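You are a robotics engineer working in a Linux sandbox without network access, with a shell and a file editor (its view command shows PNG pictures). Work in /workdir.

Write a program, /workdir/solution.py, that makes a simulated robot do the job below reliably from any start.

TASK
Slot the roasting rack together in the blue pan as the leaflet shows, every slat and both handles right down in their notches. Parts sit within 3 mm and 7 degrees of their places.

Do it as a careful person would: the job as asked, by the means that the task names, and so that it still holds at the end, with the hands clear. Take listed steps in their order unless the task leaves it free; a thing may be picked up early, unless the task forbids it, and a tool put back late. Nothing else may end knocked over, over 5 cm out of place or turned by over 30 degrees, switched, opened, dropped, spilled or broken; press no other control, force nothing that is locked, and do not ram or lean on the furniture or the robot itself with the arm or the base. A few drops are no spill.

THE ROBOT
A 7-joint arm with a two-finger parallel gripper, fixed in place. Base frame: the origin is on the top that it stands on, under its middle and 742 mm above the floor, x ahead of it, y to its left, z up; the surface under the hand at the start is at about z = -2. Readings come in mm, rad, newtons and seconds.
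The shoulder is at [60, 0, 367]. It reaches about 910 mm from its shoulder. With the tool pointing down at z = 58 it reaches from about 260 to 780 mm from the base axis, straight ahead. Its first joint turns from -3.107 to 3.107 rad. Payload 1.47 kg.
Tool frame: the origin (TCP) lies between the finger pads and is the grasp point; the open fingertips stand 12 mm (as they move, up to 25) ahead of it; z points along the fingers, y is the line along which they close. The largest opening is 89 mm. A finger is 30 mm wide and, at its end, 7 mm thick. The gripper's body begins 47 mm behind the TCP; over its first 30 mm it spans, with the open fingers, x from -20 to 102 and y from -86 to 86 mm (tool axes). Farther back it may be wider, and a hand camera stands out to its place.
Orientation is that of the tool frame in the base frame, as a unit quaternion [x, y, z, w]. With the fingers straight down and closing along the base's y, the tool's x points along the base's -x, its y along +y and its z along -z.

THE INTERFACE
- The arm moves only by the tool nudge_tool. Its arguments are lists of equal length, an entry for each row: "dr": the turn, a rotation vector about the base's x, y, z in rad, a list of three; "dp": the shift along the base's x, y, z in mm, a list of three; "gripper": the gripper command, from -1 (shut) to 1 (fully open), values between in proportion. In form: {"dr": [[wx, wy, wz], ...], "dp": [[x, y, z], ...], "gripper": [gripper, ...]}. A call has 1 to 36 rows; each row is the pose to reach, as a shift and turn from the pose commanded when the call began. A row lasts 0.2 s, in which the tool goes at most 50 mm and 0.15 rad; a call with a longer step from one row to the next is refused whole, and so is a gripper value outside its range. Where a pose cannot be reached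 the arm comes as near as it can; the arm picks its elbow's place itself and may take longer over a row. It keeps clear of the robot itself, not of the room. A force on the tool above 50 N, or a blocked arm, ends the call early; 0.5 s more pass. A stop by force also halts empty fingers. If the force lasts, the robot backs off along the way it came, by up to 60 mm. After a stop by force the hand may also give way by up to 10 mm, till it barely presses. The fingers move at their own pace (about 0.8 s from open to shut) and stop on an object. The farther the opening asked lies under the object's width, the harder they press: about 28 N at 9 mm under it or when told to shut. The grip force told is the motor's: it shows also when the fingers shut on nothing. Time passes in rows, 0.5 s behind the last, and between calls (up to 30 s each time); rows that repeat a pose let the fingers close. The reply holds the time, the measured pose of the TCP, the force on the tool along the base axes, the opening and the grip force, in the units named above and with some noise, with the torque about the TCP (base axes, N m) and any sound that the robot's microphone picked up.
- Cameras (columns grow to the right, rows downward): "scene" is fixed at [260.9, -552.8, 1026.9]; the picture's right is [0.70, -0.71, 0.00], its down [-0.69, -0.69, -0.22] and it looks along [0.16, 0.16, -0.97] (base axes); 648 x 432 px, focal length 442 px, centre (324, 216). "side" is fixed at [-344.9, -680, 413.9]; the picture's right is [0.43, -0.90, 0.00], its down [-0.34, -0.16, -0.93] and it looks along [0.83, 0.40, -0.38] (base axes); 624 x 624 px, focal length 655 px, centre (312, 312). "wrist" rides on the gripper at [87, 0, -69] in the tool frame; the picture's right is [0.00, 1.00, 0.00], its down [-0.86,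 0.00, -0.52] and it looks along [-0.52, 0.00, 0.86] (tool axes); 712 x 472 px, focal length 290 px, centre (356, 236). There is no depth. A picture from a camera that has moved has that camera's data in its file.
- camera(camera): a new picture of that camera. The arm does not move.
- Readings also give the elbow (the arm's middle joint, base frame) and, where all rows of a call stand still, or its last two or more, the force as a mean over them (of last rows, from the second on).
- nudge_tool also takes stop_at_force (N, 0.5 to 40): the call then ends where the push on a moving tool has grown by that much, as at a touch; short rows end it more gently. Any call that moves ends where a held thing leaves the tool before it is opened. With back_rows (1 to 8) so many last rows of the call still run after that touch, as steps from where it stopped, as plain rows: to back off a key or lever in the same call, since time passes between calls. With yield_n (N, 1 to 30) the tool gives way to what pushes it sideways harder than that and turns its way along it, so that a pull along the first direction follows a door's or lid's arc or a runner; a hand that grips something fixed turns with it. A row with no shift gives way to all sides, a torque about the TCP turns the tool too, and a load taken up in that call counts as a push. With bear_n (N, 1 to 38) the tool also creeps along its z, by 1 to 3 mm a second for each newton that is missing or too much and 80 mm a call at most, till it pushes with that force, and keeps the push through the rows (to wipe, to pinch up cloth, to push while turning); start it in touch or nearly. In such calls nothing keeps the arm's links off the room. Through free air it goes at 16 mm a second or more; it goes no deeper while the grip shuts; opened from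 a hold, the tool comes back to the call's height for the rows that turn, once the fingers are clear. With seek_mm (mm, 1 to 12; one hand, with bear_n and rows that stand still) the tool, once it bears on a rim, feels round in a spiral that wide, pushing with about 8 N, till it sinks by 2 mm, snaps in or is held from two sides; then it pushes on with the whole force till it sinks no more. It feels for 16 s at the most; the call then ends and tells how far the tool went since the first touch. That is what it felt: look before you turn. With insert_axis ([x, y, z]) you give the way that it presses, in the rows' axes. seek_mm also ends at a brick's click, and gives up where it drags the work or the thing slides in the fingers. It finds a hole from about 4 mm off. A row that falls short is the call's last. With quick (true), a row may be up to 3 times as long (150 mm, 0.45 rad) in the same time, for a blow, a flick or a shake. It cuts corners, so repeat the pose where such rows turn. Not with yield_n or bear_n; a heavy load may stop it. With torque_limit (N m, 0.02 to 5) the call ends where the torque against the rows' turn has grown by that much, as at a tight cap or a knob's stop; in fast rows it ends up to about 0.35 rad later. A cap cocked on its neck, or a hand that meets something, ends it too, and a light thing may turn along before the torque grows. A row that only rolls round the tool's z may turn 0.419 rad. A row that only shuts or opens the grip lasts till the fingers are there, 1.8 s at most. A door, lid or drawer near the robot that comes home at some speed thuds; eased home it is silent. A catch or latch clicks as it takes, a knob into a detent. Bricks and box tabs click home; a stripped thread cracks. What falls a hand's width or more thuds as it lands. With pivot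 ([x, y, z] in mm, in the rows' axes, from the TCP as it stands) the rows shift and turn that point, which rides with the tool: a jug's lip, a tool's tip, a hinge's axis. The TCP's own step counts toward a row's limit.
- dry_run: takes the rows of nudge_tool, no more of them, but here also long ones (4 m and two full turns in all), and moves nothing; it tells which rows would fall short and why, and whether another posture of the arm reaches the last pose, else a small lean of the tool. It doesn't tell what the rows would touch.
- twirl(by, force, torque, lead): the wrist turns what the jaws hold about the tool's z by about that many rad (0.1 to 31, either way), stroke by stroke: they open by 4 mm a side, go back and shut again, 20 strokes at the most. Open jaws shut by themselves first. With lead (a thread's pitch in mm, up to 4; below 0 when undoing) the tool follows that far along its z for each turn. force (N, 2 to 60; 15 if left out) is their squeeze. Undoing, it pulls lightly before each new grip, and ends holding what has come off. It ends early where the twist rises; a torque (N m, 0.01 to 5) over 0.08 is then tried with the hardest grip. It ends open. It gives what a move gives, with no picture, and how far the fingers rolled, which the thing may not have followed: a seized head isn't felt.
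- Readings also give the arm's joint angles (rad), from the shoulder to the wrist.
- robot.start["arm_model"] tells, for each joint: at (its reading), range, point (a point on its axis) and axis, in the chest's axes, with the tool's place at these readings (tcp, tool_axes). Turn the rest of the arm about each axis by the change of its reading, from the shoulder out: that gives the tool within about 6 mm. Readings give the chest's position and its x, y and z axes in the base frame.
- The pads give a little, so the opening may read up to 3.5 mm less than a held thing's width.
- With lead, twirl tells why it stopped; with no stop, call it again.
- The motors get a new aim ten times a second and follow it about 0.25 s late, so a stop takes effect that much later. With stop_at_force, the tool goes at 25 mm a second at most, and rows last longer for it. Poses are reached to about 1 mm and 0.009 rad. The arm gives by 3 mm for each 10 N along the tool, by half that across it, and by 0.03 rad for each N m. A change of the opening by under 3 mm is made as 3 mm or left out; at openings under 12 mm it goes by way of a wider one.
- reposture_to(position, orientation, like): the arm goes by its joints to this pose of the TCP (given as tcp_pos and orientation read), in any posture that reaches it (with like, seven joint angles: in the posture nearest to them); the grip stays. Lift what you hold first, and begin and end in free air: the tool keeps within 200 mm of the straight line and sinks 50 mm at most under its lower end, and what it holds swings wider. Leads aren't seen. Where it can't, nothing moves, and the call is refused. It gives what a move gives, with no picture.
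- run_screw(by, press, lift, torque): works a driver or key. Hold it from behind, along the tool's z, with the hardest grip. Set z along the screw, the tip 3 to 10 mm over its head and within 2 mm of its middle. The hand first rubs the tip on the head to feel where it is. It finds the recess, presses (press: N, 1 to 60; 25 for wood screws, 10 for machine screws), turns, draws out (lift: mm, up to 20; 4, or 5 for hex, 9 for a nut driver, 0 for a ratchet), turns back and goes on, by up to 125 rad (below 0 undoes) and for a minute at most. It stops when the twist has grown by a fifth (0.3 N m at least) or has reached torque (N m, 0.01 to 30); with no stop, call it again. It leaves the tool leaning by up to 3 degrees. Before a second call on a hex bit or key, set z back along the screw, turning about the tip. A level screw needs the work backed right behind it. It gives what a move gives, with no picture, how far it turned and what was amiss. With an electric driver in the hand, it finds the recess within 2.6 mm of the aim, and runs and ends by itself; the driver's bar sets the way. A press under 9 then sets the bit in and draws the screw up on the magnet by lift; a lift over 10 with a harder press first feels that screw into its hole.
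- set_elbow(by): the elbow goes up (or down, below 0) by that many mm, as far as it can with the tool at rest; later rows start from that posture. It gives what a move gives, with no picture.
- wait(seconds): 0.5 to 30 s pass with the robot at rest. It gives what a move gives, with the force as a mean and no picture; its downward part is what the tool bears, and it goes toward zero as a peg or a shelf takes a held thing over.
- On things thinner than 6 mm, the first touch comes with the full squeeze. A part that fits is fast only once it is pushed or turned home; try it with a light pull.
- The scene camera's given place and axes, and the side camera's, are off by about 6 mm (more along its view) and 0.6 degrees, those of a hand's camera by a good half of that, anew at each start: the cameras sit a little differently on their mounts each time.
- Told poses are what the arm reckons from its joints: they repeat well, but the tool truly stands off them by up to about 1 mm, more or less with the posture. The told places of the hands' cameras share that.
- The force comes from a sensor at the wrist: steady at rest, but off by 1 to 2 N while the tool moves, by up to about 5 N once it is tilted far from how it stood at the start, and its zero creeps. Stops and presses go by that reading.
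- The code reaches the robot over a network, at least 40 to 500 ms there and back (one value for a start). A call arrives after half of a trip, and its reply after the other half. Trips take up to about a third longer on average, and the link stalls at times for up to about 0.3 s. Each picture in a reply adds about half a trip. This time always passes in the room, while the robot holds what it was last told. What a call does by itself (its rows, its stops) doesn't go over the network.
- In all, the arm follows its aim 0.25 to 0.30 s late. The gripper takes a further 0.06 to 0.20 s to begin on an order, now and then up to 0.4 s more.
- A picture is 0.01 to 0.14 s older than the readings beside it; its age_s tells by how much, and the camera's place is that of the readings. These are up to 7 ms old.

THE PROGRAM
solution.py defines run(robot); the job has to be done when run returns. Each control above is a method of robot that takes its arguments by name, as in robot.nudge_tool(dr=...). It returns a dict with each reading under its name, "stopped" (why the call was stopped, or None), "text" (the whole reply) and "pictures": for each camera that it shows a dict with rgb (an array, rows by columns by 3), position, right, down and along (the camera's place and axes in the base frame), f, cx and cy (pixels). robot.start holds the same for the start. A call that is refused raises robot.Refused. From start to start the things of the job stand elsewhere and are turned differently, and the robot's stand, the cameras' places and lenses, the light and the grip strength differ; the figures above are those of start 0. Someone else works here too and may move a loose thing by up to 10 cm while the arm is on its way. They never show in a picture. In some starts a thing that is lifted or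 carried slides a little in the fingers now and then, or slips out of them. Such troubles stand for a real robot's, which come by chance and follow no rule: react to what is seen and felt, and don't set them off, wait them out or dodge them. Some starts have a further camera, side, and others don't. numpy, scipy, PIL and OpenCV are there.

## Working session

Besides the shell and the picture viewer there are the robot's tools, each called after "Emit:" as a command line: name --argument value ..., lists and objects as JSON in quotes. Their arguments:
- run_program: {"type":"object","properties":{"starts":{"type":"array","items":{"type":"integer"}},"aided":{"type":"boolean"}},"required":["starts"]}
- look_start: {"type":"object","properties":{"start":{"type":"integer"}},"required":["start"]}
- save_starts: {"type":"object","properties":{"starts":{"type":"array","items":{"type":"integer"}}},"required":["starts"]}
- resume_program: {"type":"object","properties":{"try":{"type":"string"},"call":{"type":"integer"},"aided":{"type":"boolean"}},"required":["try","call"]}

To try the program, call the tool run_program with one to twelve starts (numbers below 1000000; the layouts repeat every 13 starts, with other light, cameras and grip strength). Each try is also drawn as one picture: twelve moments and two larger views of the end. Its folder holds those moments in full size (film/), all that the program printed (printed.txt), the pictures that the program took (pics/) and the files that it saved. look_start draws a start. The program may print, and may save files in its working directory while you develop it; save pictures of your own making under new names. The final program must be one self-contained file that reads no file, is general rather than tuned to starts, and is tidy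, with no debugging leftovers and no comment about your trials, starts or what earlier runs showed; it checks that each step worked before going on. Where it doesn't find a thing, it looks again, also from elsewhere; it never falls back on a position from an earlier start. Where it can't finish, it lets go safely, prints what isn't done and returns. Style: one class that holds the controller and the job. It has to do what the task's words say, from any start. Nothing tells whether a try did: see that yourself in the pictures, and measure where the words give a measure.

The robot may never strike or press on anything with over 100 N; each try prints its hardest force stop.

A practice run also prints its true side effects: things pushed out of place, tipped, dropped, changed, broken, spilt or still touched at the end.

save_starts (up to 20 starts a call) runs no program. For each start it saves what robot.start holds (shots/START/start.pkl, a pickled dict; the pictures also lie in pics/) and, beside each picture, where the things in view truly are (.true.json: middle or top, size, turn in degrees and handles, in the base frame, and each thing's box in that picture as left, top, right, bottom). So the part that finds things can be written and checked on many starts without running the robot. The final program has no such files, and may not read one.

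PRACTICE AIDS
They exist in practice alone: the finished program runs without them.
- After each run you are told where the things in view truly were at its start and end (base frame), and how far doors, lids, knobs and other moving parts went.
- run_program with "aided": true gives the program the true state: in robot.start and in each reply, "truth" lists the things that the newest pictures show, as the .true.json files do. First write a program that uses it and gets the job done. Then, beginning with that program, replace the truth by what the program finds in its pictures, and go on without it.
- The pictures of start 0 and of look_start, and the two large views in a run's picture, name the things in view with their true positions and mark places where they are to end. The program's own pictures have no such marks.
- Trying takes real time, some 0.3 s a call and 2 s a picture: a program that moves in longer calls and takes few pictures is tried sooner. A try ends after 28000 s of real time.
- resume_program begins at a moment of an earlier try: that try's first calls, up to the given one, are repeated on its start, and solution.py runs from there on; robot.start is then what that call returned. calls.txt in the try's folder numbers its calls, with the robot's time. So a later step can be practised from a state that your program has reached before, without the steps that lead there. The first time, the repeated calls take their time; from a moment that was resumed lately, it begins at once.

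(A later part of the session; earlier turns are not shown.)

View /workdir/v/a.png

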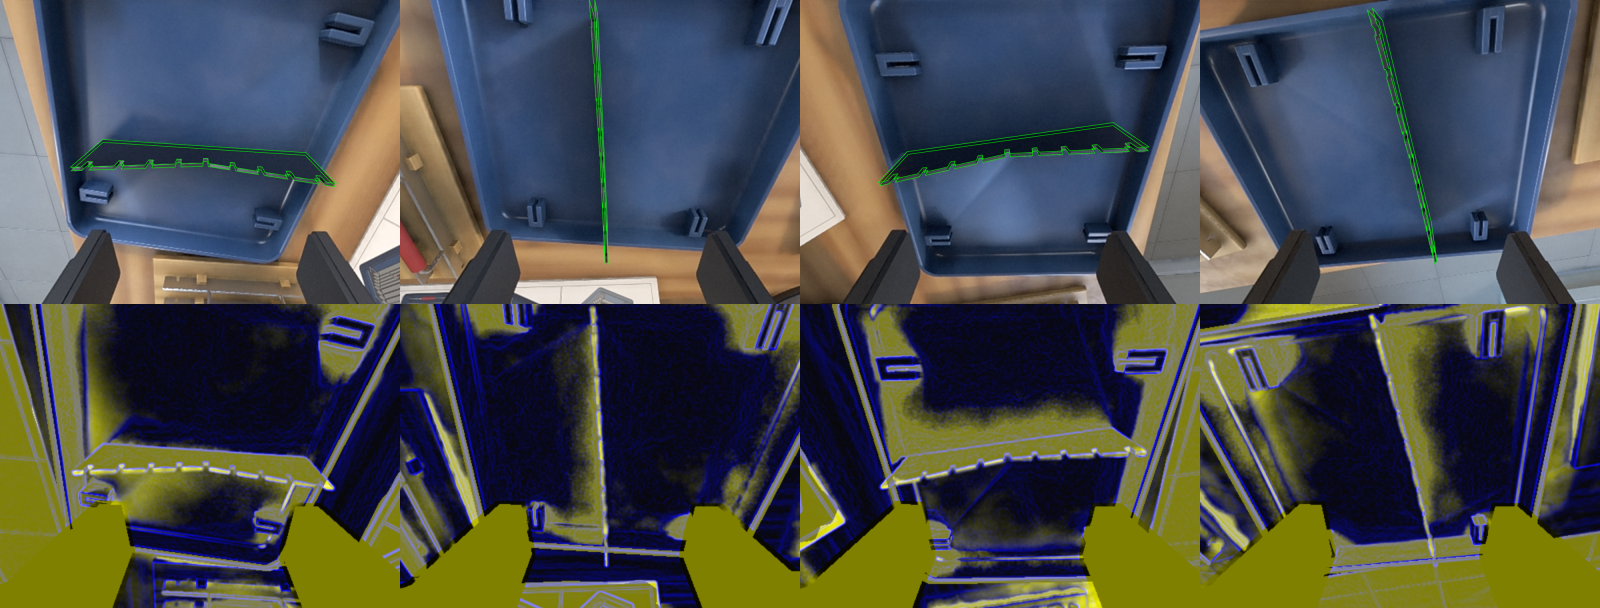

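```bash
cd /workdir && dev/lg 044_start95 | grep -v -E "elbow|pressed|first gap|trace| grip|TRUE seat|hold|relaxed|slid |down|TRUE SHIFT" | sed -n '/DROP/,$p' | cut -c1-130 | head -90
```

```text
83 !! DROP plate 
85 !! slipped plate
85 --- SEARCH plate
96 outlined 1.07
96 TRUE part err [-0.08 0.22 0.59] yaw -0.11 tilt 69.4 70 z 24.8
96 !! neighbour 2.11
96 seize [679.9 -337.4 50.3] [0 0 0] 12.5 0 0 17.9 2.11
100 shut 2.90 [-1.60 -0.80 0.30]
113 !! wiggle 3 8.20 8
115 !! wiggle 5 8 7.50
123 === PART 1 plate
123 --- SEARCH plate
134 outlined 1.15
134 TRUE part err [-0.03 0.39 0.67] yaw -0.17 tilt 69.6 70 z 24.9
134 seize [650.2 -347.8 30.3] [-0.02 4.58 0] 51.7 0 -74.2 1.99 22.1
140 shut 44.5 [-1 -0.30 3.90]
142 place [661.9 -337.7 27.9] 15.5
145 STOP stopped in row 30: the held thing left the tool; the commanded pose is now the measured one
145 !! slipped plate
145 --- SEARCH plate
146 !! short [674.5 -338.2 147.3] [676.7 -340.3 158.7] [-0.64 1.08 0.28 0.93 -0.26 1.16 -2.10]
146 unwind [-0.64 1.08 0.28 0.93 -0.26 1.16 -2.10]
156 outlined 1.18
156 TRUE part err [0.22 -0.64 0.92] yaw -0.12 tilt 69.1 69 z 25.2
156 seize [659.8 -338.9 30.3] [0.06 -4.58 0] 51.7 0 73.7 2.02 22.6
162 STOP stopped in row 2: the held thing left the tool; the commanded pose is now the measured one
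162 shut 13.5 [0.10 0.80 11]
165 STOP stopped in row 5: the held thing left the tool; the commanded pose is now the measured one
165 !! slipped plate
165 --- SEARCH plate
177 outlined 1.06
177 TRUE part err [0.56 1.17 0.78] yaw -0.54 tilt 146.8 147 z 39
177 seize [550.5 -450.7 58.1] [0.32 0 0] 43 72 146.8 17.9 126.3
183 shut 2.90 [1.40 -1.40 6.40]
187 !! tug 2.90 [0.30 -0.90 -1.90] [41.1 19.2 0]
191 --- SEARCH plate
202 outlined 1.10
202 TRUE part err [0.15 0.27 -0.14] yaw -0.35 tilt 141.5 141 z 37.1
202 seize [569.3 -434.2 55.4] [0.42 -4.59 0] 43.7 72 146.1 17.9 130.7
208 shut 2.90 [2.10 0 7.10]
212 !! tug 2.90 [0.10 -0.90 -2.10] [67.7 20.4 0]
215 --- SEARCH plate
227 outlined 1.19
227 TRUE part err [0.38 0.89 0.34] yaw -0.83 tilt 148.2 148 z 40.6
227 seize [570.9 -425.1 60.6] [-0.02 0 0] 41.8 72 148.2 17.9 125.2
234 shut 3.10 [1.20 -1.40 7.20]
238 !! tug 2.90 [0.80 -1.10 -2.10] [62.7 13.3 0]
242 --- SEARCH plate
254 outlined 0.41
262 outlined 0.07
270 outlined 0.48
281 outlined 1.11
281 TRUE part err [-0.49 0.90 1.10] yaw -0.62 tilt 179.6 180 z 45.4
281 seize [594.3 -417.3 71.5] [-0.15 0.01 0] 12.5 72 179.7 17.9 123.5
285 shut 2.90 [0.40 -0.80 -0.30]
289 !! tug 2.90 [-0.10 -1.10 -2.20] [15.9 3.25 0]
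293 --- SEARCH plate
303 outlined 0.95
303 TRUE part err [-0.22 0.75 0.92] yaw -0.51 tilt 179.3 180 z 45.2
303 seize [645.3 -406.7 71] [0.06 0 0] 12.5 72 179.3 17.9 123.6
307 shut 2.90 [0.30 -1 -0.60]
310 !! tug 2.90 [0 -0.40 -2.80] [57.5 5.86 -5.09]
314 --- SEARCH plate
324 outlined 0.93
324 TRUE part err [0.18 0.56 0.51] yaw -0.09 tilt 179.3 179 z 44.8
324 seize [648.2 -405.8 70.8] [-0.42 -4.57 0] 15 72 -176 17.9 126.8
328 shut 3.10 [-2.30 -1.20 -0.60]
332 !! tug 2.90 [0.80 -0.10 -1.90] [35 4.27 0]
335 --- SEARCH plate
343 outlined 1.05
343 TRUE part err [0.01 0.09 0.34] yaw -0.69 tilt 139.4 139 z 37.6
343 seize [641.5 -406.1 55.7] [-0.57 -4.55 0] 45.4 72 144 17.9 132.9
350 shut 2.90 [1.60 -0.20 5.50]
354 !! SHORT [673.4 -401.4 83.8] row 7 (row 7: the arm is stretched; short by 6 mm and 0 rad)
354 !! tug 3.10 [-3.50 -0.30 -2.20] [54.5 0.51 0.90]
358 --- SEARCH plate
366 outlined 1
366 TRUE part err [0.30 0.48 -0.24] yaw -0.36 tilt 138.3 138 z 37
366 seize [647.7 -400 54.7] [-0.79 -4.52 0] 46.4 72 142.8 17.9 137.8
373 shut 2.90 [1.50 -0.30 4.10]
377 !! SHORT [676.6 -397.6 83.5] row 6 (row 6: the arm is stretched; short by 6 mm and 0 rad)
377 !! tug 3.10 [-3.40 0.90 -2.50] [55.3 -5.07 1.20]
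381 --- SEARCH plate
389 outlined 1.03
389 TRUE part err [-0.73 0.40 0.21] yaw 0.11 tilt 174.5 174 z 45.5
389 seize [694.9 -238.6 70.8] [-0.31 0.03 0] 16.9 -92 -174.6 17.9 130.2
393 shut 3.10 [-0.60 -0.70 -0.40]
397 !! SHORT [743.2 -238.4 84.3] row 10 (row 10: the arm is stretched; short by 6 mm and 0 rad)
397 !! tug 3.10 [-3.80 1.40 -1.20] [15.1 -1.52 0.40]
401 --- SEARCH plate
```

```bash
cd /workdir && dev/lg 044_start100 | grep -v -E "elbow|pressed|first gap|trace| grip|TRUE seat|hold|relaxed|slid |down|TRUE SHIFT| arc" | sed -n '/DROP handle/,$p' | cut -c1-150 | head -50; python3 dev/ev.py 034_start58 113 044_start95 242 034_start57 345 2>&1 | sed 's/np.float64//g'
```

```text
611 !! DROP handle far
613 !! slipped handle
613 --- SEARCH handle
621 outlined 1.34
621 TRUE part err [0.80 -0.37 -0.43] yaw -0.90 tilt 62.3 62 z 32.5
621 seize [282.2 215.5 56.8] [5.03 0.96 0] 19.5 -8 -57.7 3 59.6
625 !! missed
625 --- SEARCH handle
635 outlined 1.31
635 TRUE part err [0.71 -0.42 -0.37] yaw -0.92 tilt 62.8 62 z 32.6
635 !! shove [95.6 -2.10 -25] 43.7
636 !! SHORT [160.1 171.3 108.9] row 19 (row 19: the arm would meet the robot's body; short by 3 mm and 0 rad)
640 --- SEARCH handle
648 outlined 0.99
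648 TRUE part err [0.62 -1.14 0.10] yaw -0.38 tilt 58.5 59 z 30.1
648 seize [376 283.9 55.8] [-3.92 -2.38 0] 30 22 -63.1 3 50.7
652 shut 14 [0.10 0.10 0.70]
654 !! prop
654 place [255.7 275.9 31.6] 42.3
659 --- SEARCH handle
667 outlined 1.34
667 TRUE part err [0.25 -0.43 1.82] yaw -0.69 tilt 82 84 z 29.8
667 seize [239.6 259.9 31.4] [0.10 -0.15 0] 30 0 -82 17.3 26.1
671 shut 13.7 [0 0 1.80]
682 !! SHORT [451 203.1 95.1] row 2 (row 2: joint 1, 7 at its end (1 is at the shoulder); short by 5 mm and 0.052 rad)
683 !! SHORT [450.6 202.7 95.6] row 1 (row 1: joint 1, 7 at its end (1 is at the shoulder); short by 3 mm and 0.035 rad)
684 !! SHORT [449 202.8 95.3] row 1 (row 1: joint 1, 7 at its end (1 is at the shoulder); short by 3 mm and 0.035 rad)
685 !! SHORT [447.9 202.3 94.6] row 1 (row 1: joint 1, 7 at its end (1 is at the shoulder); short by 3 mm and 0.035 rad)
686 !! SHORT [445 202.8 93.9] row 2 (row 2: joint 1, 7 at its end (1 is at the shoulder); short by 6 mm and 0.07 rad)
687 !! SHORT [444.9 202.6 93.8] row 1 (row 1: joint 1, 7 at its end (1 is at the shoulder); short by 4 mm and 0.052 rad)
688 !! SHORT [444.3 202.3 93.9] row 1 (row 1: joint 1, 7 at its end (1 is at the shoulder); short by 3 mm and 0.035 rad)
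689 !! SHORT [443 202.2 93.1] row 1 (row 1: joint 1, 7 at its end (1 is at the shoulder); short by 9 mm and 0.122 rad)
701 !! peck 2.40 -6.49
704 !! peck -2.40 -6.69
707 !! peck 0 -6.49
710 !! peck 4.80 -5.79
713 !! peck 7.20 -6.39
716 !! peck -4.80 -6.69
719 !! peck -7.20 -6.59
730 !! peck 2.40 -6.49
733 !! peck -2.40 -6.39
736 !! peck 0 -6.29
739 !! peck 4.80 -6.49
742 !! peck 7.20 -5.99
745 !! peck -4.80 -6.69
748 !! peck -7.20 -5.99
759 !! peck 2.40 -5.89
762 !! peck -2.40 -5.99
765 !! peck 0 -5.79
768 !! peck 4.80 -5.89
   located [2907. 2735. 2727. 2504. 2446. 2181.] [ 41.  44. 144. 135. 130.  27.]
   outlined 0.5132695553797337
034_start58 113 [421.0, 493.0, 37.0] 171.0 180 near [419.416 492.221  -0.165]
8 [1053. 1053.] [(1959.0), (729.0), (1974.0), (333.0)]
4 [1176. 1176.] [(2155.0), (791.0), (2100.0), (430.0)]
2.5 [5074. 5074.] [(2222.0), (836.0), (2135.0), (467.0)]
1.4 [5272. 5272.] [(2233.0), (827.0), (2110.0), (331.0)]
refined [6466. 6456.] [(1.04), (1.04), (1.02), (0.75)]
err [ 0.5 -0.7 -0.1] yaw -0.3 tilt 179 true 180
   located [3182. 2313. 2149. 1746. 1445.  505.] [176.   8.  21. 147.  39. 145.]
   outlined 0.4060772468180115
044_start95 242 [598.0, -346.0, 38.0] -93.0 180 near [ 599.721 -345.413   -1.634]
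8 [884. 884.] [(2002.0), (844.0), (2189.0), (44.0)]
4 [984. 984.] [(2241.0), (887.0), (2391.0), (97.0)]
2.5 [4709. 4709.] [(2326.0), (924.0), (2468.0), (133.0)]
1.4 [4699. 4699.] [(2321.0), (902.0), (2465.0), (-74.0)]
refined [6987. 6985.] [(1.3), (0.98), (1.14), (0.83)]
err [-0.7  0.9  0.7] yaw -0.7 tilt 180 true 180
   located [2523. 2446. 2420. 1005.  953.  911.] [143. 139. 141.  37.  39.  34.]
   outlined 0.4029824803323757
034_start57 345 [411.0, -100.0, 5.0] 172.0 85 near [ 471.004 -134.038   -1.156]
8 [ 845. 1184.] [(1202.0), (1166.0), (988.0), (1193.0)]
4 [ 984. 1415.] [(1398.0), (1414.0), (1196.0), (1375.0)]
2.5 [1462. 3513.] [(1469.0), (1496.0), (1281.0), (1437.0)]
1.4 [ 590. 4149.] [(1509.0), (1539.0), (1324.0), (1458.0)]
refined [4663.  527.] [(1.34), (1.11), (0.84), (1.22)]
err [-0.3 -0.1  1.5] yaw 0.1 tilt 81 true 85
```

View /workdir/v/a.png

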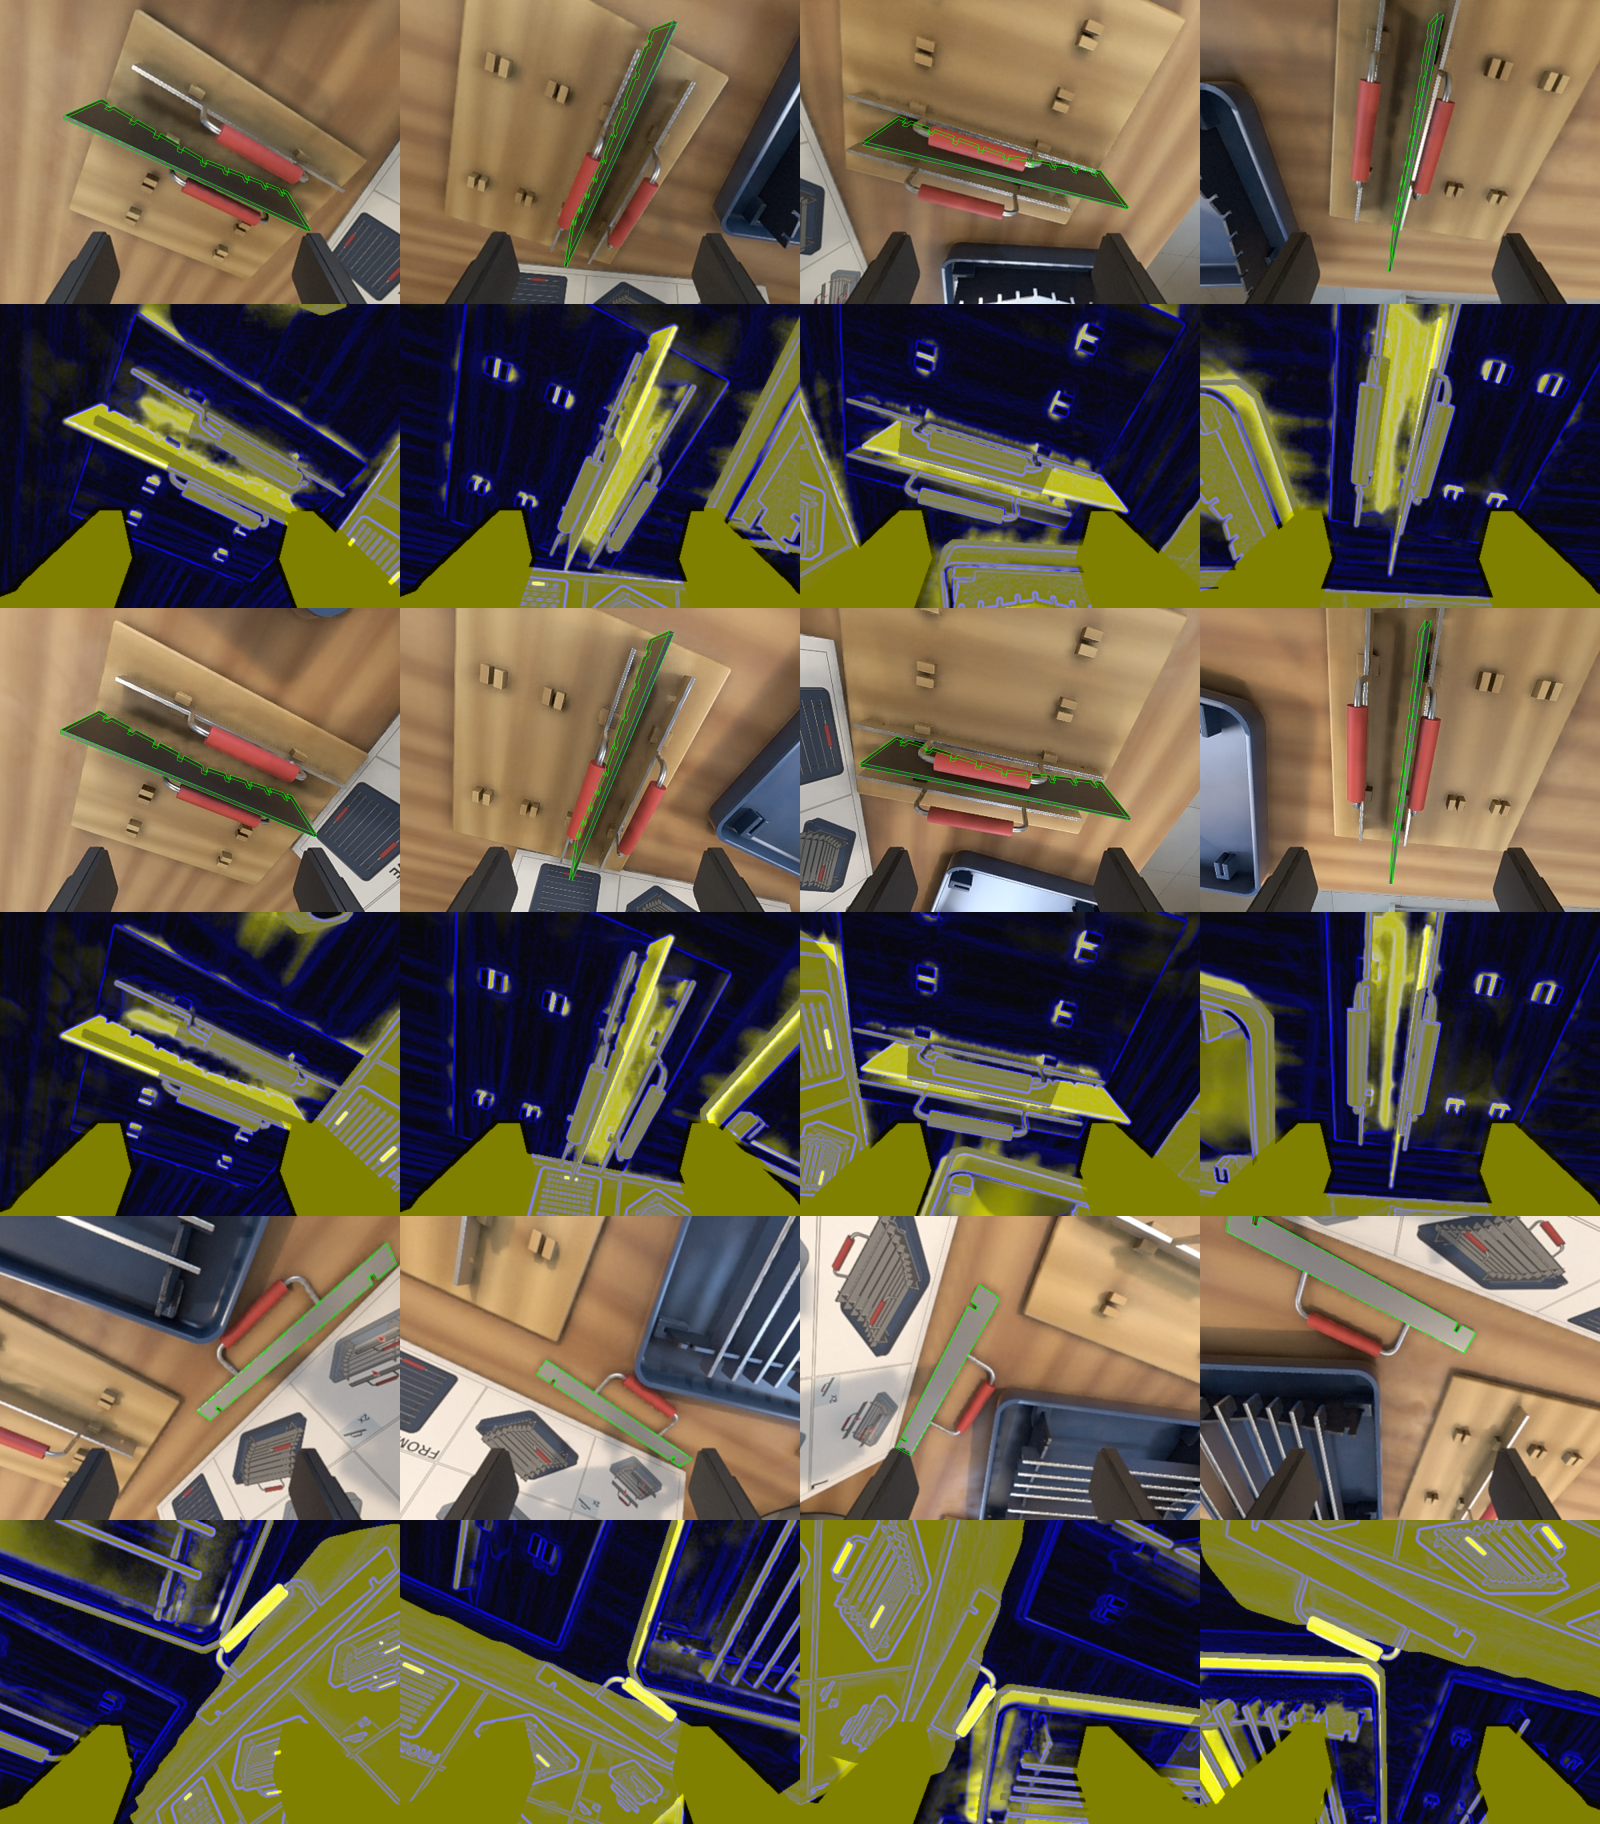

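```bash
cd /workdir && grep -n "    def \|^class \|^def " sol.py
```

```text
51:class Unfinished(Exception):
55:class Astray(Unfinished):
59:def wrap(angle):
63:def heading(yaw):
67:def turn(vector):
71:def turn_between(old, new):
75:def upright(yaw):
81:def bearing(point):
85:def radius(points):
89:def within(point, near, far):
95:def nearest(height):
100:def farthest(height):
105:def lean_and_twist(point, rot):
114:def reachable(point, rot, twist=EASY_TWIST):
122:def cramp(point, rot):
127:def strain(point, rot):
135:def leaned(rot, target, back):
138:    def cost(lean):
146:def fingertip(opening):
151:def clearance(point, rot, opening, obstacles, held=0.0):
162:def placed(pose, points):
167:def shifted(pose, change):
172:def pose_along(point, ahead):
176:def relative(pose, points):
181:def outline(half, count, corner=0.0):
193:def gap_between(thing, other, shift):
203:def grid(xs, ys, z):
209:def profile(kind, xs):
220:def skin(kind, step):
243:def contour(kind, step):
254:def axes_of(picture):
259:def peak(values):
268:class RackBuilder:
271:    def __init__(self, robot):
296:    def new_board(name, half_width, pitch, block_height, kinds):
303:    def leaflet():
313:    def note(self, *words):  # DEV
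318:    def tool(self):
322:    def world(self, pose, points):
325:    def follow(self, path, **options):
354:    def move(self, point, rot=None, step=40.0, dwell=0, **options):
363:    def travel(self, point, rot, height=CARRY_HEIGHT):
372:    def cross_to(self, point, rot, height):
404:    def is_at(self, point, rot):
409:    def unwind(self, point, rot):
423:    def raise_elbow(self):
431:    def set_jaws(self, opening):
435:    def shut_at_floor(self):
443:    def load(self):
448:    def grips(self, thickness, excess=3.0):
451:    def forget_hold(self):
457:    def touch_down(self, height, beyond, force, step=2.0):
472:    def look(self, camera="wrist"):
475:    def view_of(self, picture, camera):
493:    def hand_mask(self, view):
503:    def camera_pose(self, view, mount=None):
509:    def camera_ahead(self):
513:    def project(self, view, points, mount=None):
518:    def sample(self, view, cue, points):
524:    def pattern(self, thing, slack):
551:    def match(self, thing, views, centre, span, yaws, cell):
576:    def find(self, thing, views, centre, span, yaws):
585:    def find_again(self, thing, *views):
588:    def refit(self, thing, views):
592:    def vantage(self, thing, aside, height):
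602:    def inspect(self, thing, first_height=CARRY_HEIGHT):
611:    def rim_edges(self, view, reach):
635:    def fit_rim(self, views, reaches=(14, 5, 2), calibrate=False, touched=None):
646:        def misses(values):
668:    def trace(self, view, kind, pose, foot):
696:    def red_offset(self, view, pose, foot):
708:    def map_table(self):
723:    def room(self, points):
729:    def survey(self):
746:    def discover(self, things, centre, span, *view_sets):
748:        def more_views():
767:    def calibrate(self):
797:    def work_points(self, thing):
805:    def out_of_reach(self, thing, shifts=(0.0, 0.0)):
811:    def shift_costs(self, thing, shifts):
820:    def plan_shifts(self):
840:    def bring_into_reach(self):
849:    def rearrange(self, goals, tolerance):
851:        def room_at_goal(entry):
871:    def way_to(thing, goal):
879:    def holds_on(self, thing):
903:    def meets_rack(self, point, rot):
910:    def plan_slide(self, thing, change):
944:    def slide(self, thing, plan):
972:    def grip_pose(self, kind, pose, foot):
976:    def facing(self, kind, pose, foot):
978:        def effort(choice):
985:    def slot_pose(self, board, slot, kind):
989:    def seat_pose(self, seat):
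994:    def sight_part(self, board, slot):
1025:    def take(self, kind, pose, foot):
1042:    def board_of(self, kind):
1045:    def vacate(self, slot, pose):
1050:    def pick(self, kind):
1066:    def line_up(self, seat):
1079:    def headroom(self):
1084:    def wiggle(self, reach):
1092:    def feel_for_notches(self, height, highest):
1108:    def work_in(self, seat):
1128:    def caught(self):
1141:    def ease(self, tare):
1153:    def insert(self, seat):
1166:    def over(self, seat, along=0.0):
1172:    def let_go(self, seat):
1178:    def press_home(self, seat, along, height):
1196:    def straighten(self, seat):
1222:    def fit_part(self, seat):
1241:    def standing_parts(self):
1248:    def cover(self, view, solids, grow=0):
1259:    def known_parts(self, view):
1274:    def over_table(self, view):
1283:    def mark_strange(self, view, kind):
1294:        def ground(cue, region):
1313:    def mark_edges(view):
1322:    def area_shown(self, view, patches, origins, rots):
1336:    def edges_shown(self, view, rim, origins, rots):
1352:    def evidence(self, views, kind, origins, rots, scale):
1366:    def soften(views, scale):
1372:    def improve(self, views, kind, origins, rots, scales):
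1392:    def notches_shown(self, views, part, height):
1404:    def locate(self, kind, views, near):
1442:    def search(self, kind):
1466:    def holders(self):
1476:    def lanes(self, kind):
1485:    def obstacles(self, part=None):
1503:    def height_over_floor(self, points):
1511:    def way_to_floor(self, point, rot, opening):
1517:    def crowding(self, point, rot):
1523:    def tool_axes_along(part, leans, pitches=(0.0,)):
1532:    def section(part, along, rot):
1551:    def heights_of(self, part):
1555:    def plan_grasp(self, part, obstacles, margin=0.5):
1589:    def seize(self, part, grasp, obstacles):
1616:    def way_out(part, obstacles):
1624:        def cost(shift):
1630:    def take_neighbour(self, part):
1650:    def pushes(self, part, way, obstacles):
1664:    def shove(self, part, obstacles):
1688:    def make_room(self, part):
1699:    def hover_at(self, places, aside, alongs=(0, 10, -10, 24, -24)):
1725:    def loosen(self, slack):
1729:    def lay_aside(self, roll=0.0):
1747:    def tug(self, side):
1762:    def stand_up(self, side):
1800:    def walls(self, roll):
1812:    def right_handle(self, roll):
1819:        def station(share, push):
1836:    def set_upright(self, grasp):
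1855:    def on_table(self, part):
1860:    def retrieve(self, kind):
1891:    def build(self):
1900:    def put_back(self):
1906:    def withdraw(self):
1918:    def run(self):
1934:def run(robot):
```

```bash
cd /workdir && cat dev/fin.py && cat dev/bench.py && cat dev/ed.py && ls
```

```text
"""builds the clean solution.py from sol.py"""
import re
s=''.join(l for l in open('/workdir/sol.py') if not l.rstrip().endswith('# DEV'))
s=re.sub(r'\n\n\n(    )',r'\n\n\1',s)
compile(s,'solution.py','exec')
assert 'note(' not in s and 'DEV' not in s
open('/workdir/solution.py','w').write(s)
print(len(s.splitlines()),'lines; longest',max(map(len,s.splitlines())))
"""python3 dev/bench.py run[:maxcall]... : the finder on recorded tours"""
from data import *
from multiprocessing import Pool
cv2.setNumThreads(1)
def one(T):
    b,V,k=prepare(T); k=KINDS.get(os.environ.get('KIND'),k); t=time.process_time()
    part=b.locate(k,V,b.last_seen)
    return '%s %d %s %s | %s %s %.0fs'%(T[0]['run'][4:],T[-1]['call'],k.name,compare(part,T[-1]['truth']),part and '%.0f %.2f'%part.score,np.round(getattr(part,'notch',0),1),time.process_time()-t)
if __name__=='__main__':
    jobs=[]
    for a in sys.argv[1:]:
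        run,_,m=a.partition(':')
        jobs+=[T for T in tours(run) if T[-1]['call']<=int(m or 9999)]
    for r in Pool(2).imap(one,jobs): print(r,flush=True)
import re
P='/workdir/sol.py'
def src(): return open(P).read()
def rep(a,b,n=1):
    s=src(); assert s.count(a)>=1,a; assert n==0 or s.count(a)==n,(s.count(a),a); open(P,'w').write(s.replace(a,b))
def meth(name,new):
    """replace method `name` with the text new ('' deletes)"""
    s=src(); m=re.search(r'^    def %s\(.*?(?=^    def |^    @|^    # ---|^\S|\Z)'%name,s,re.S|re.M); assert m,name
    tail='\n\n' if s[m.end():].startswith('    ') else '\n\n\n'
    open(P,'w').write(s[:m.start()]+(new.strip('\n')+tail if new else '')+s[m.end():])
dev
pics
runs
shots
sol.py
solution.py
start0
v
```

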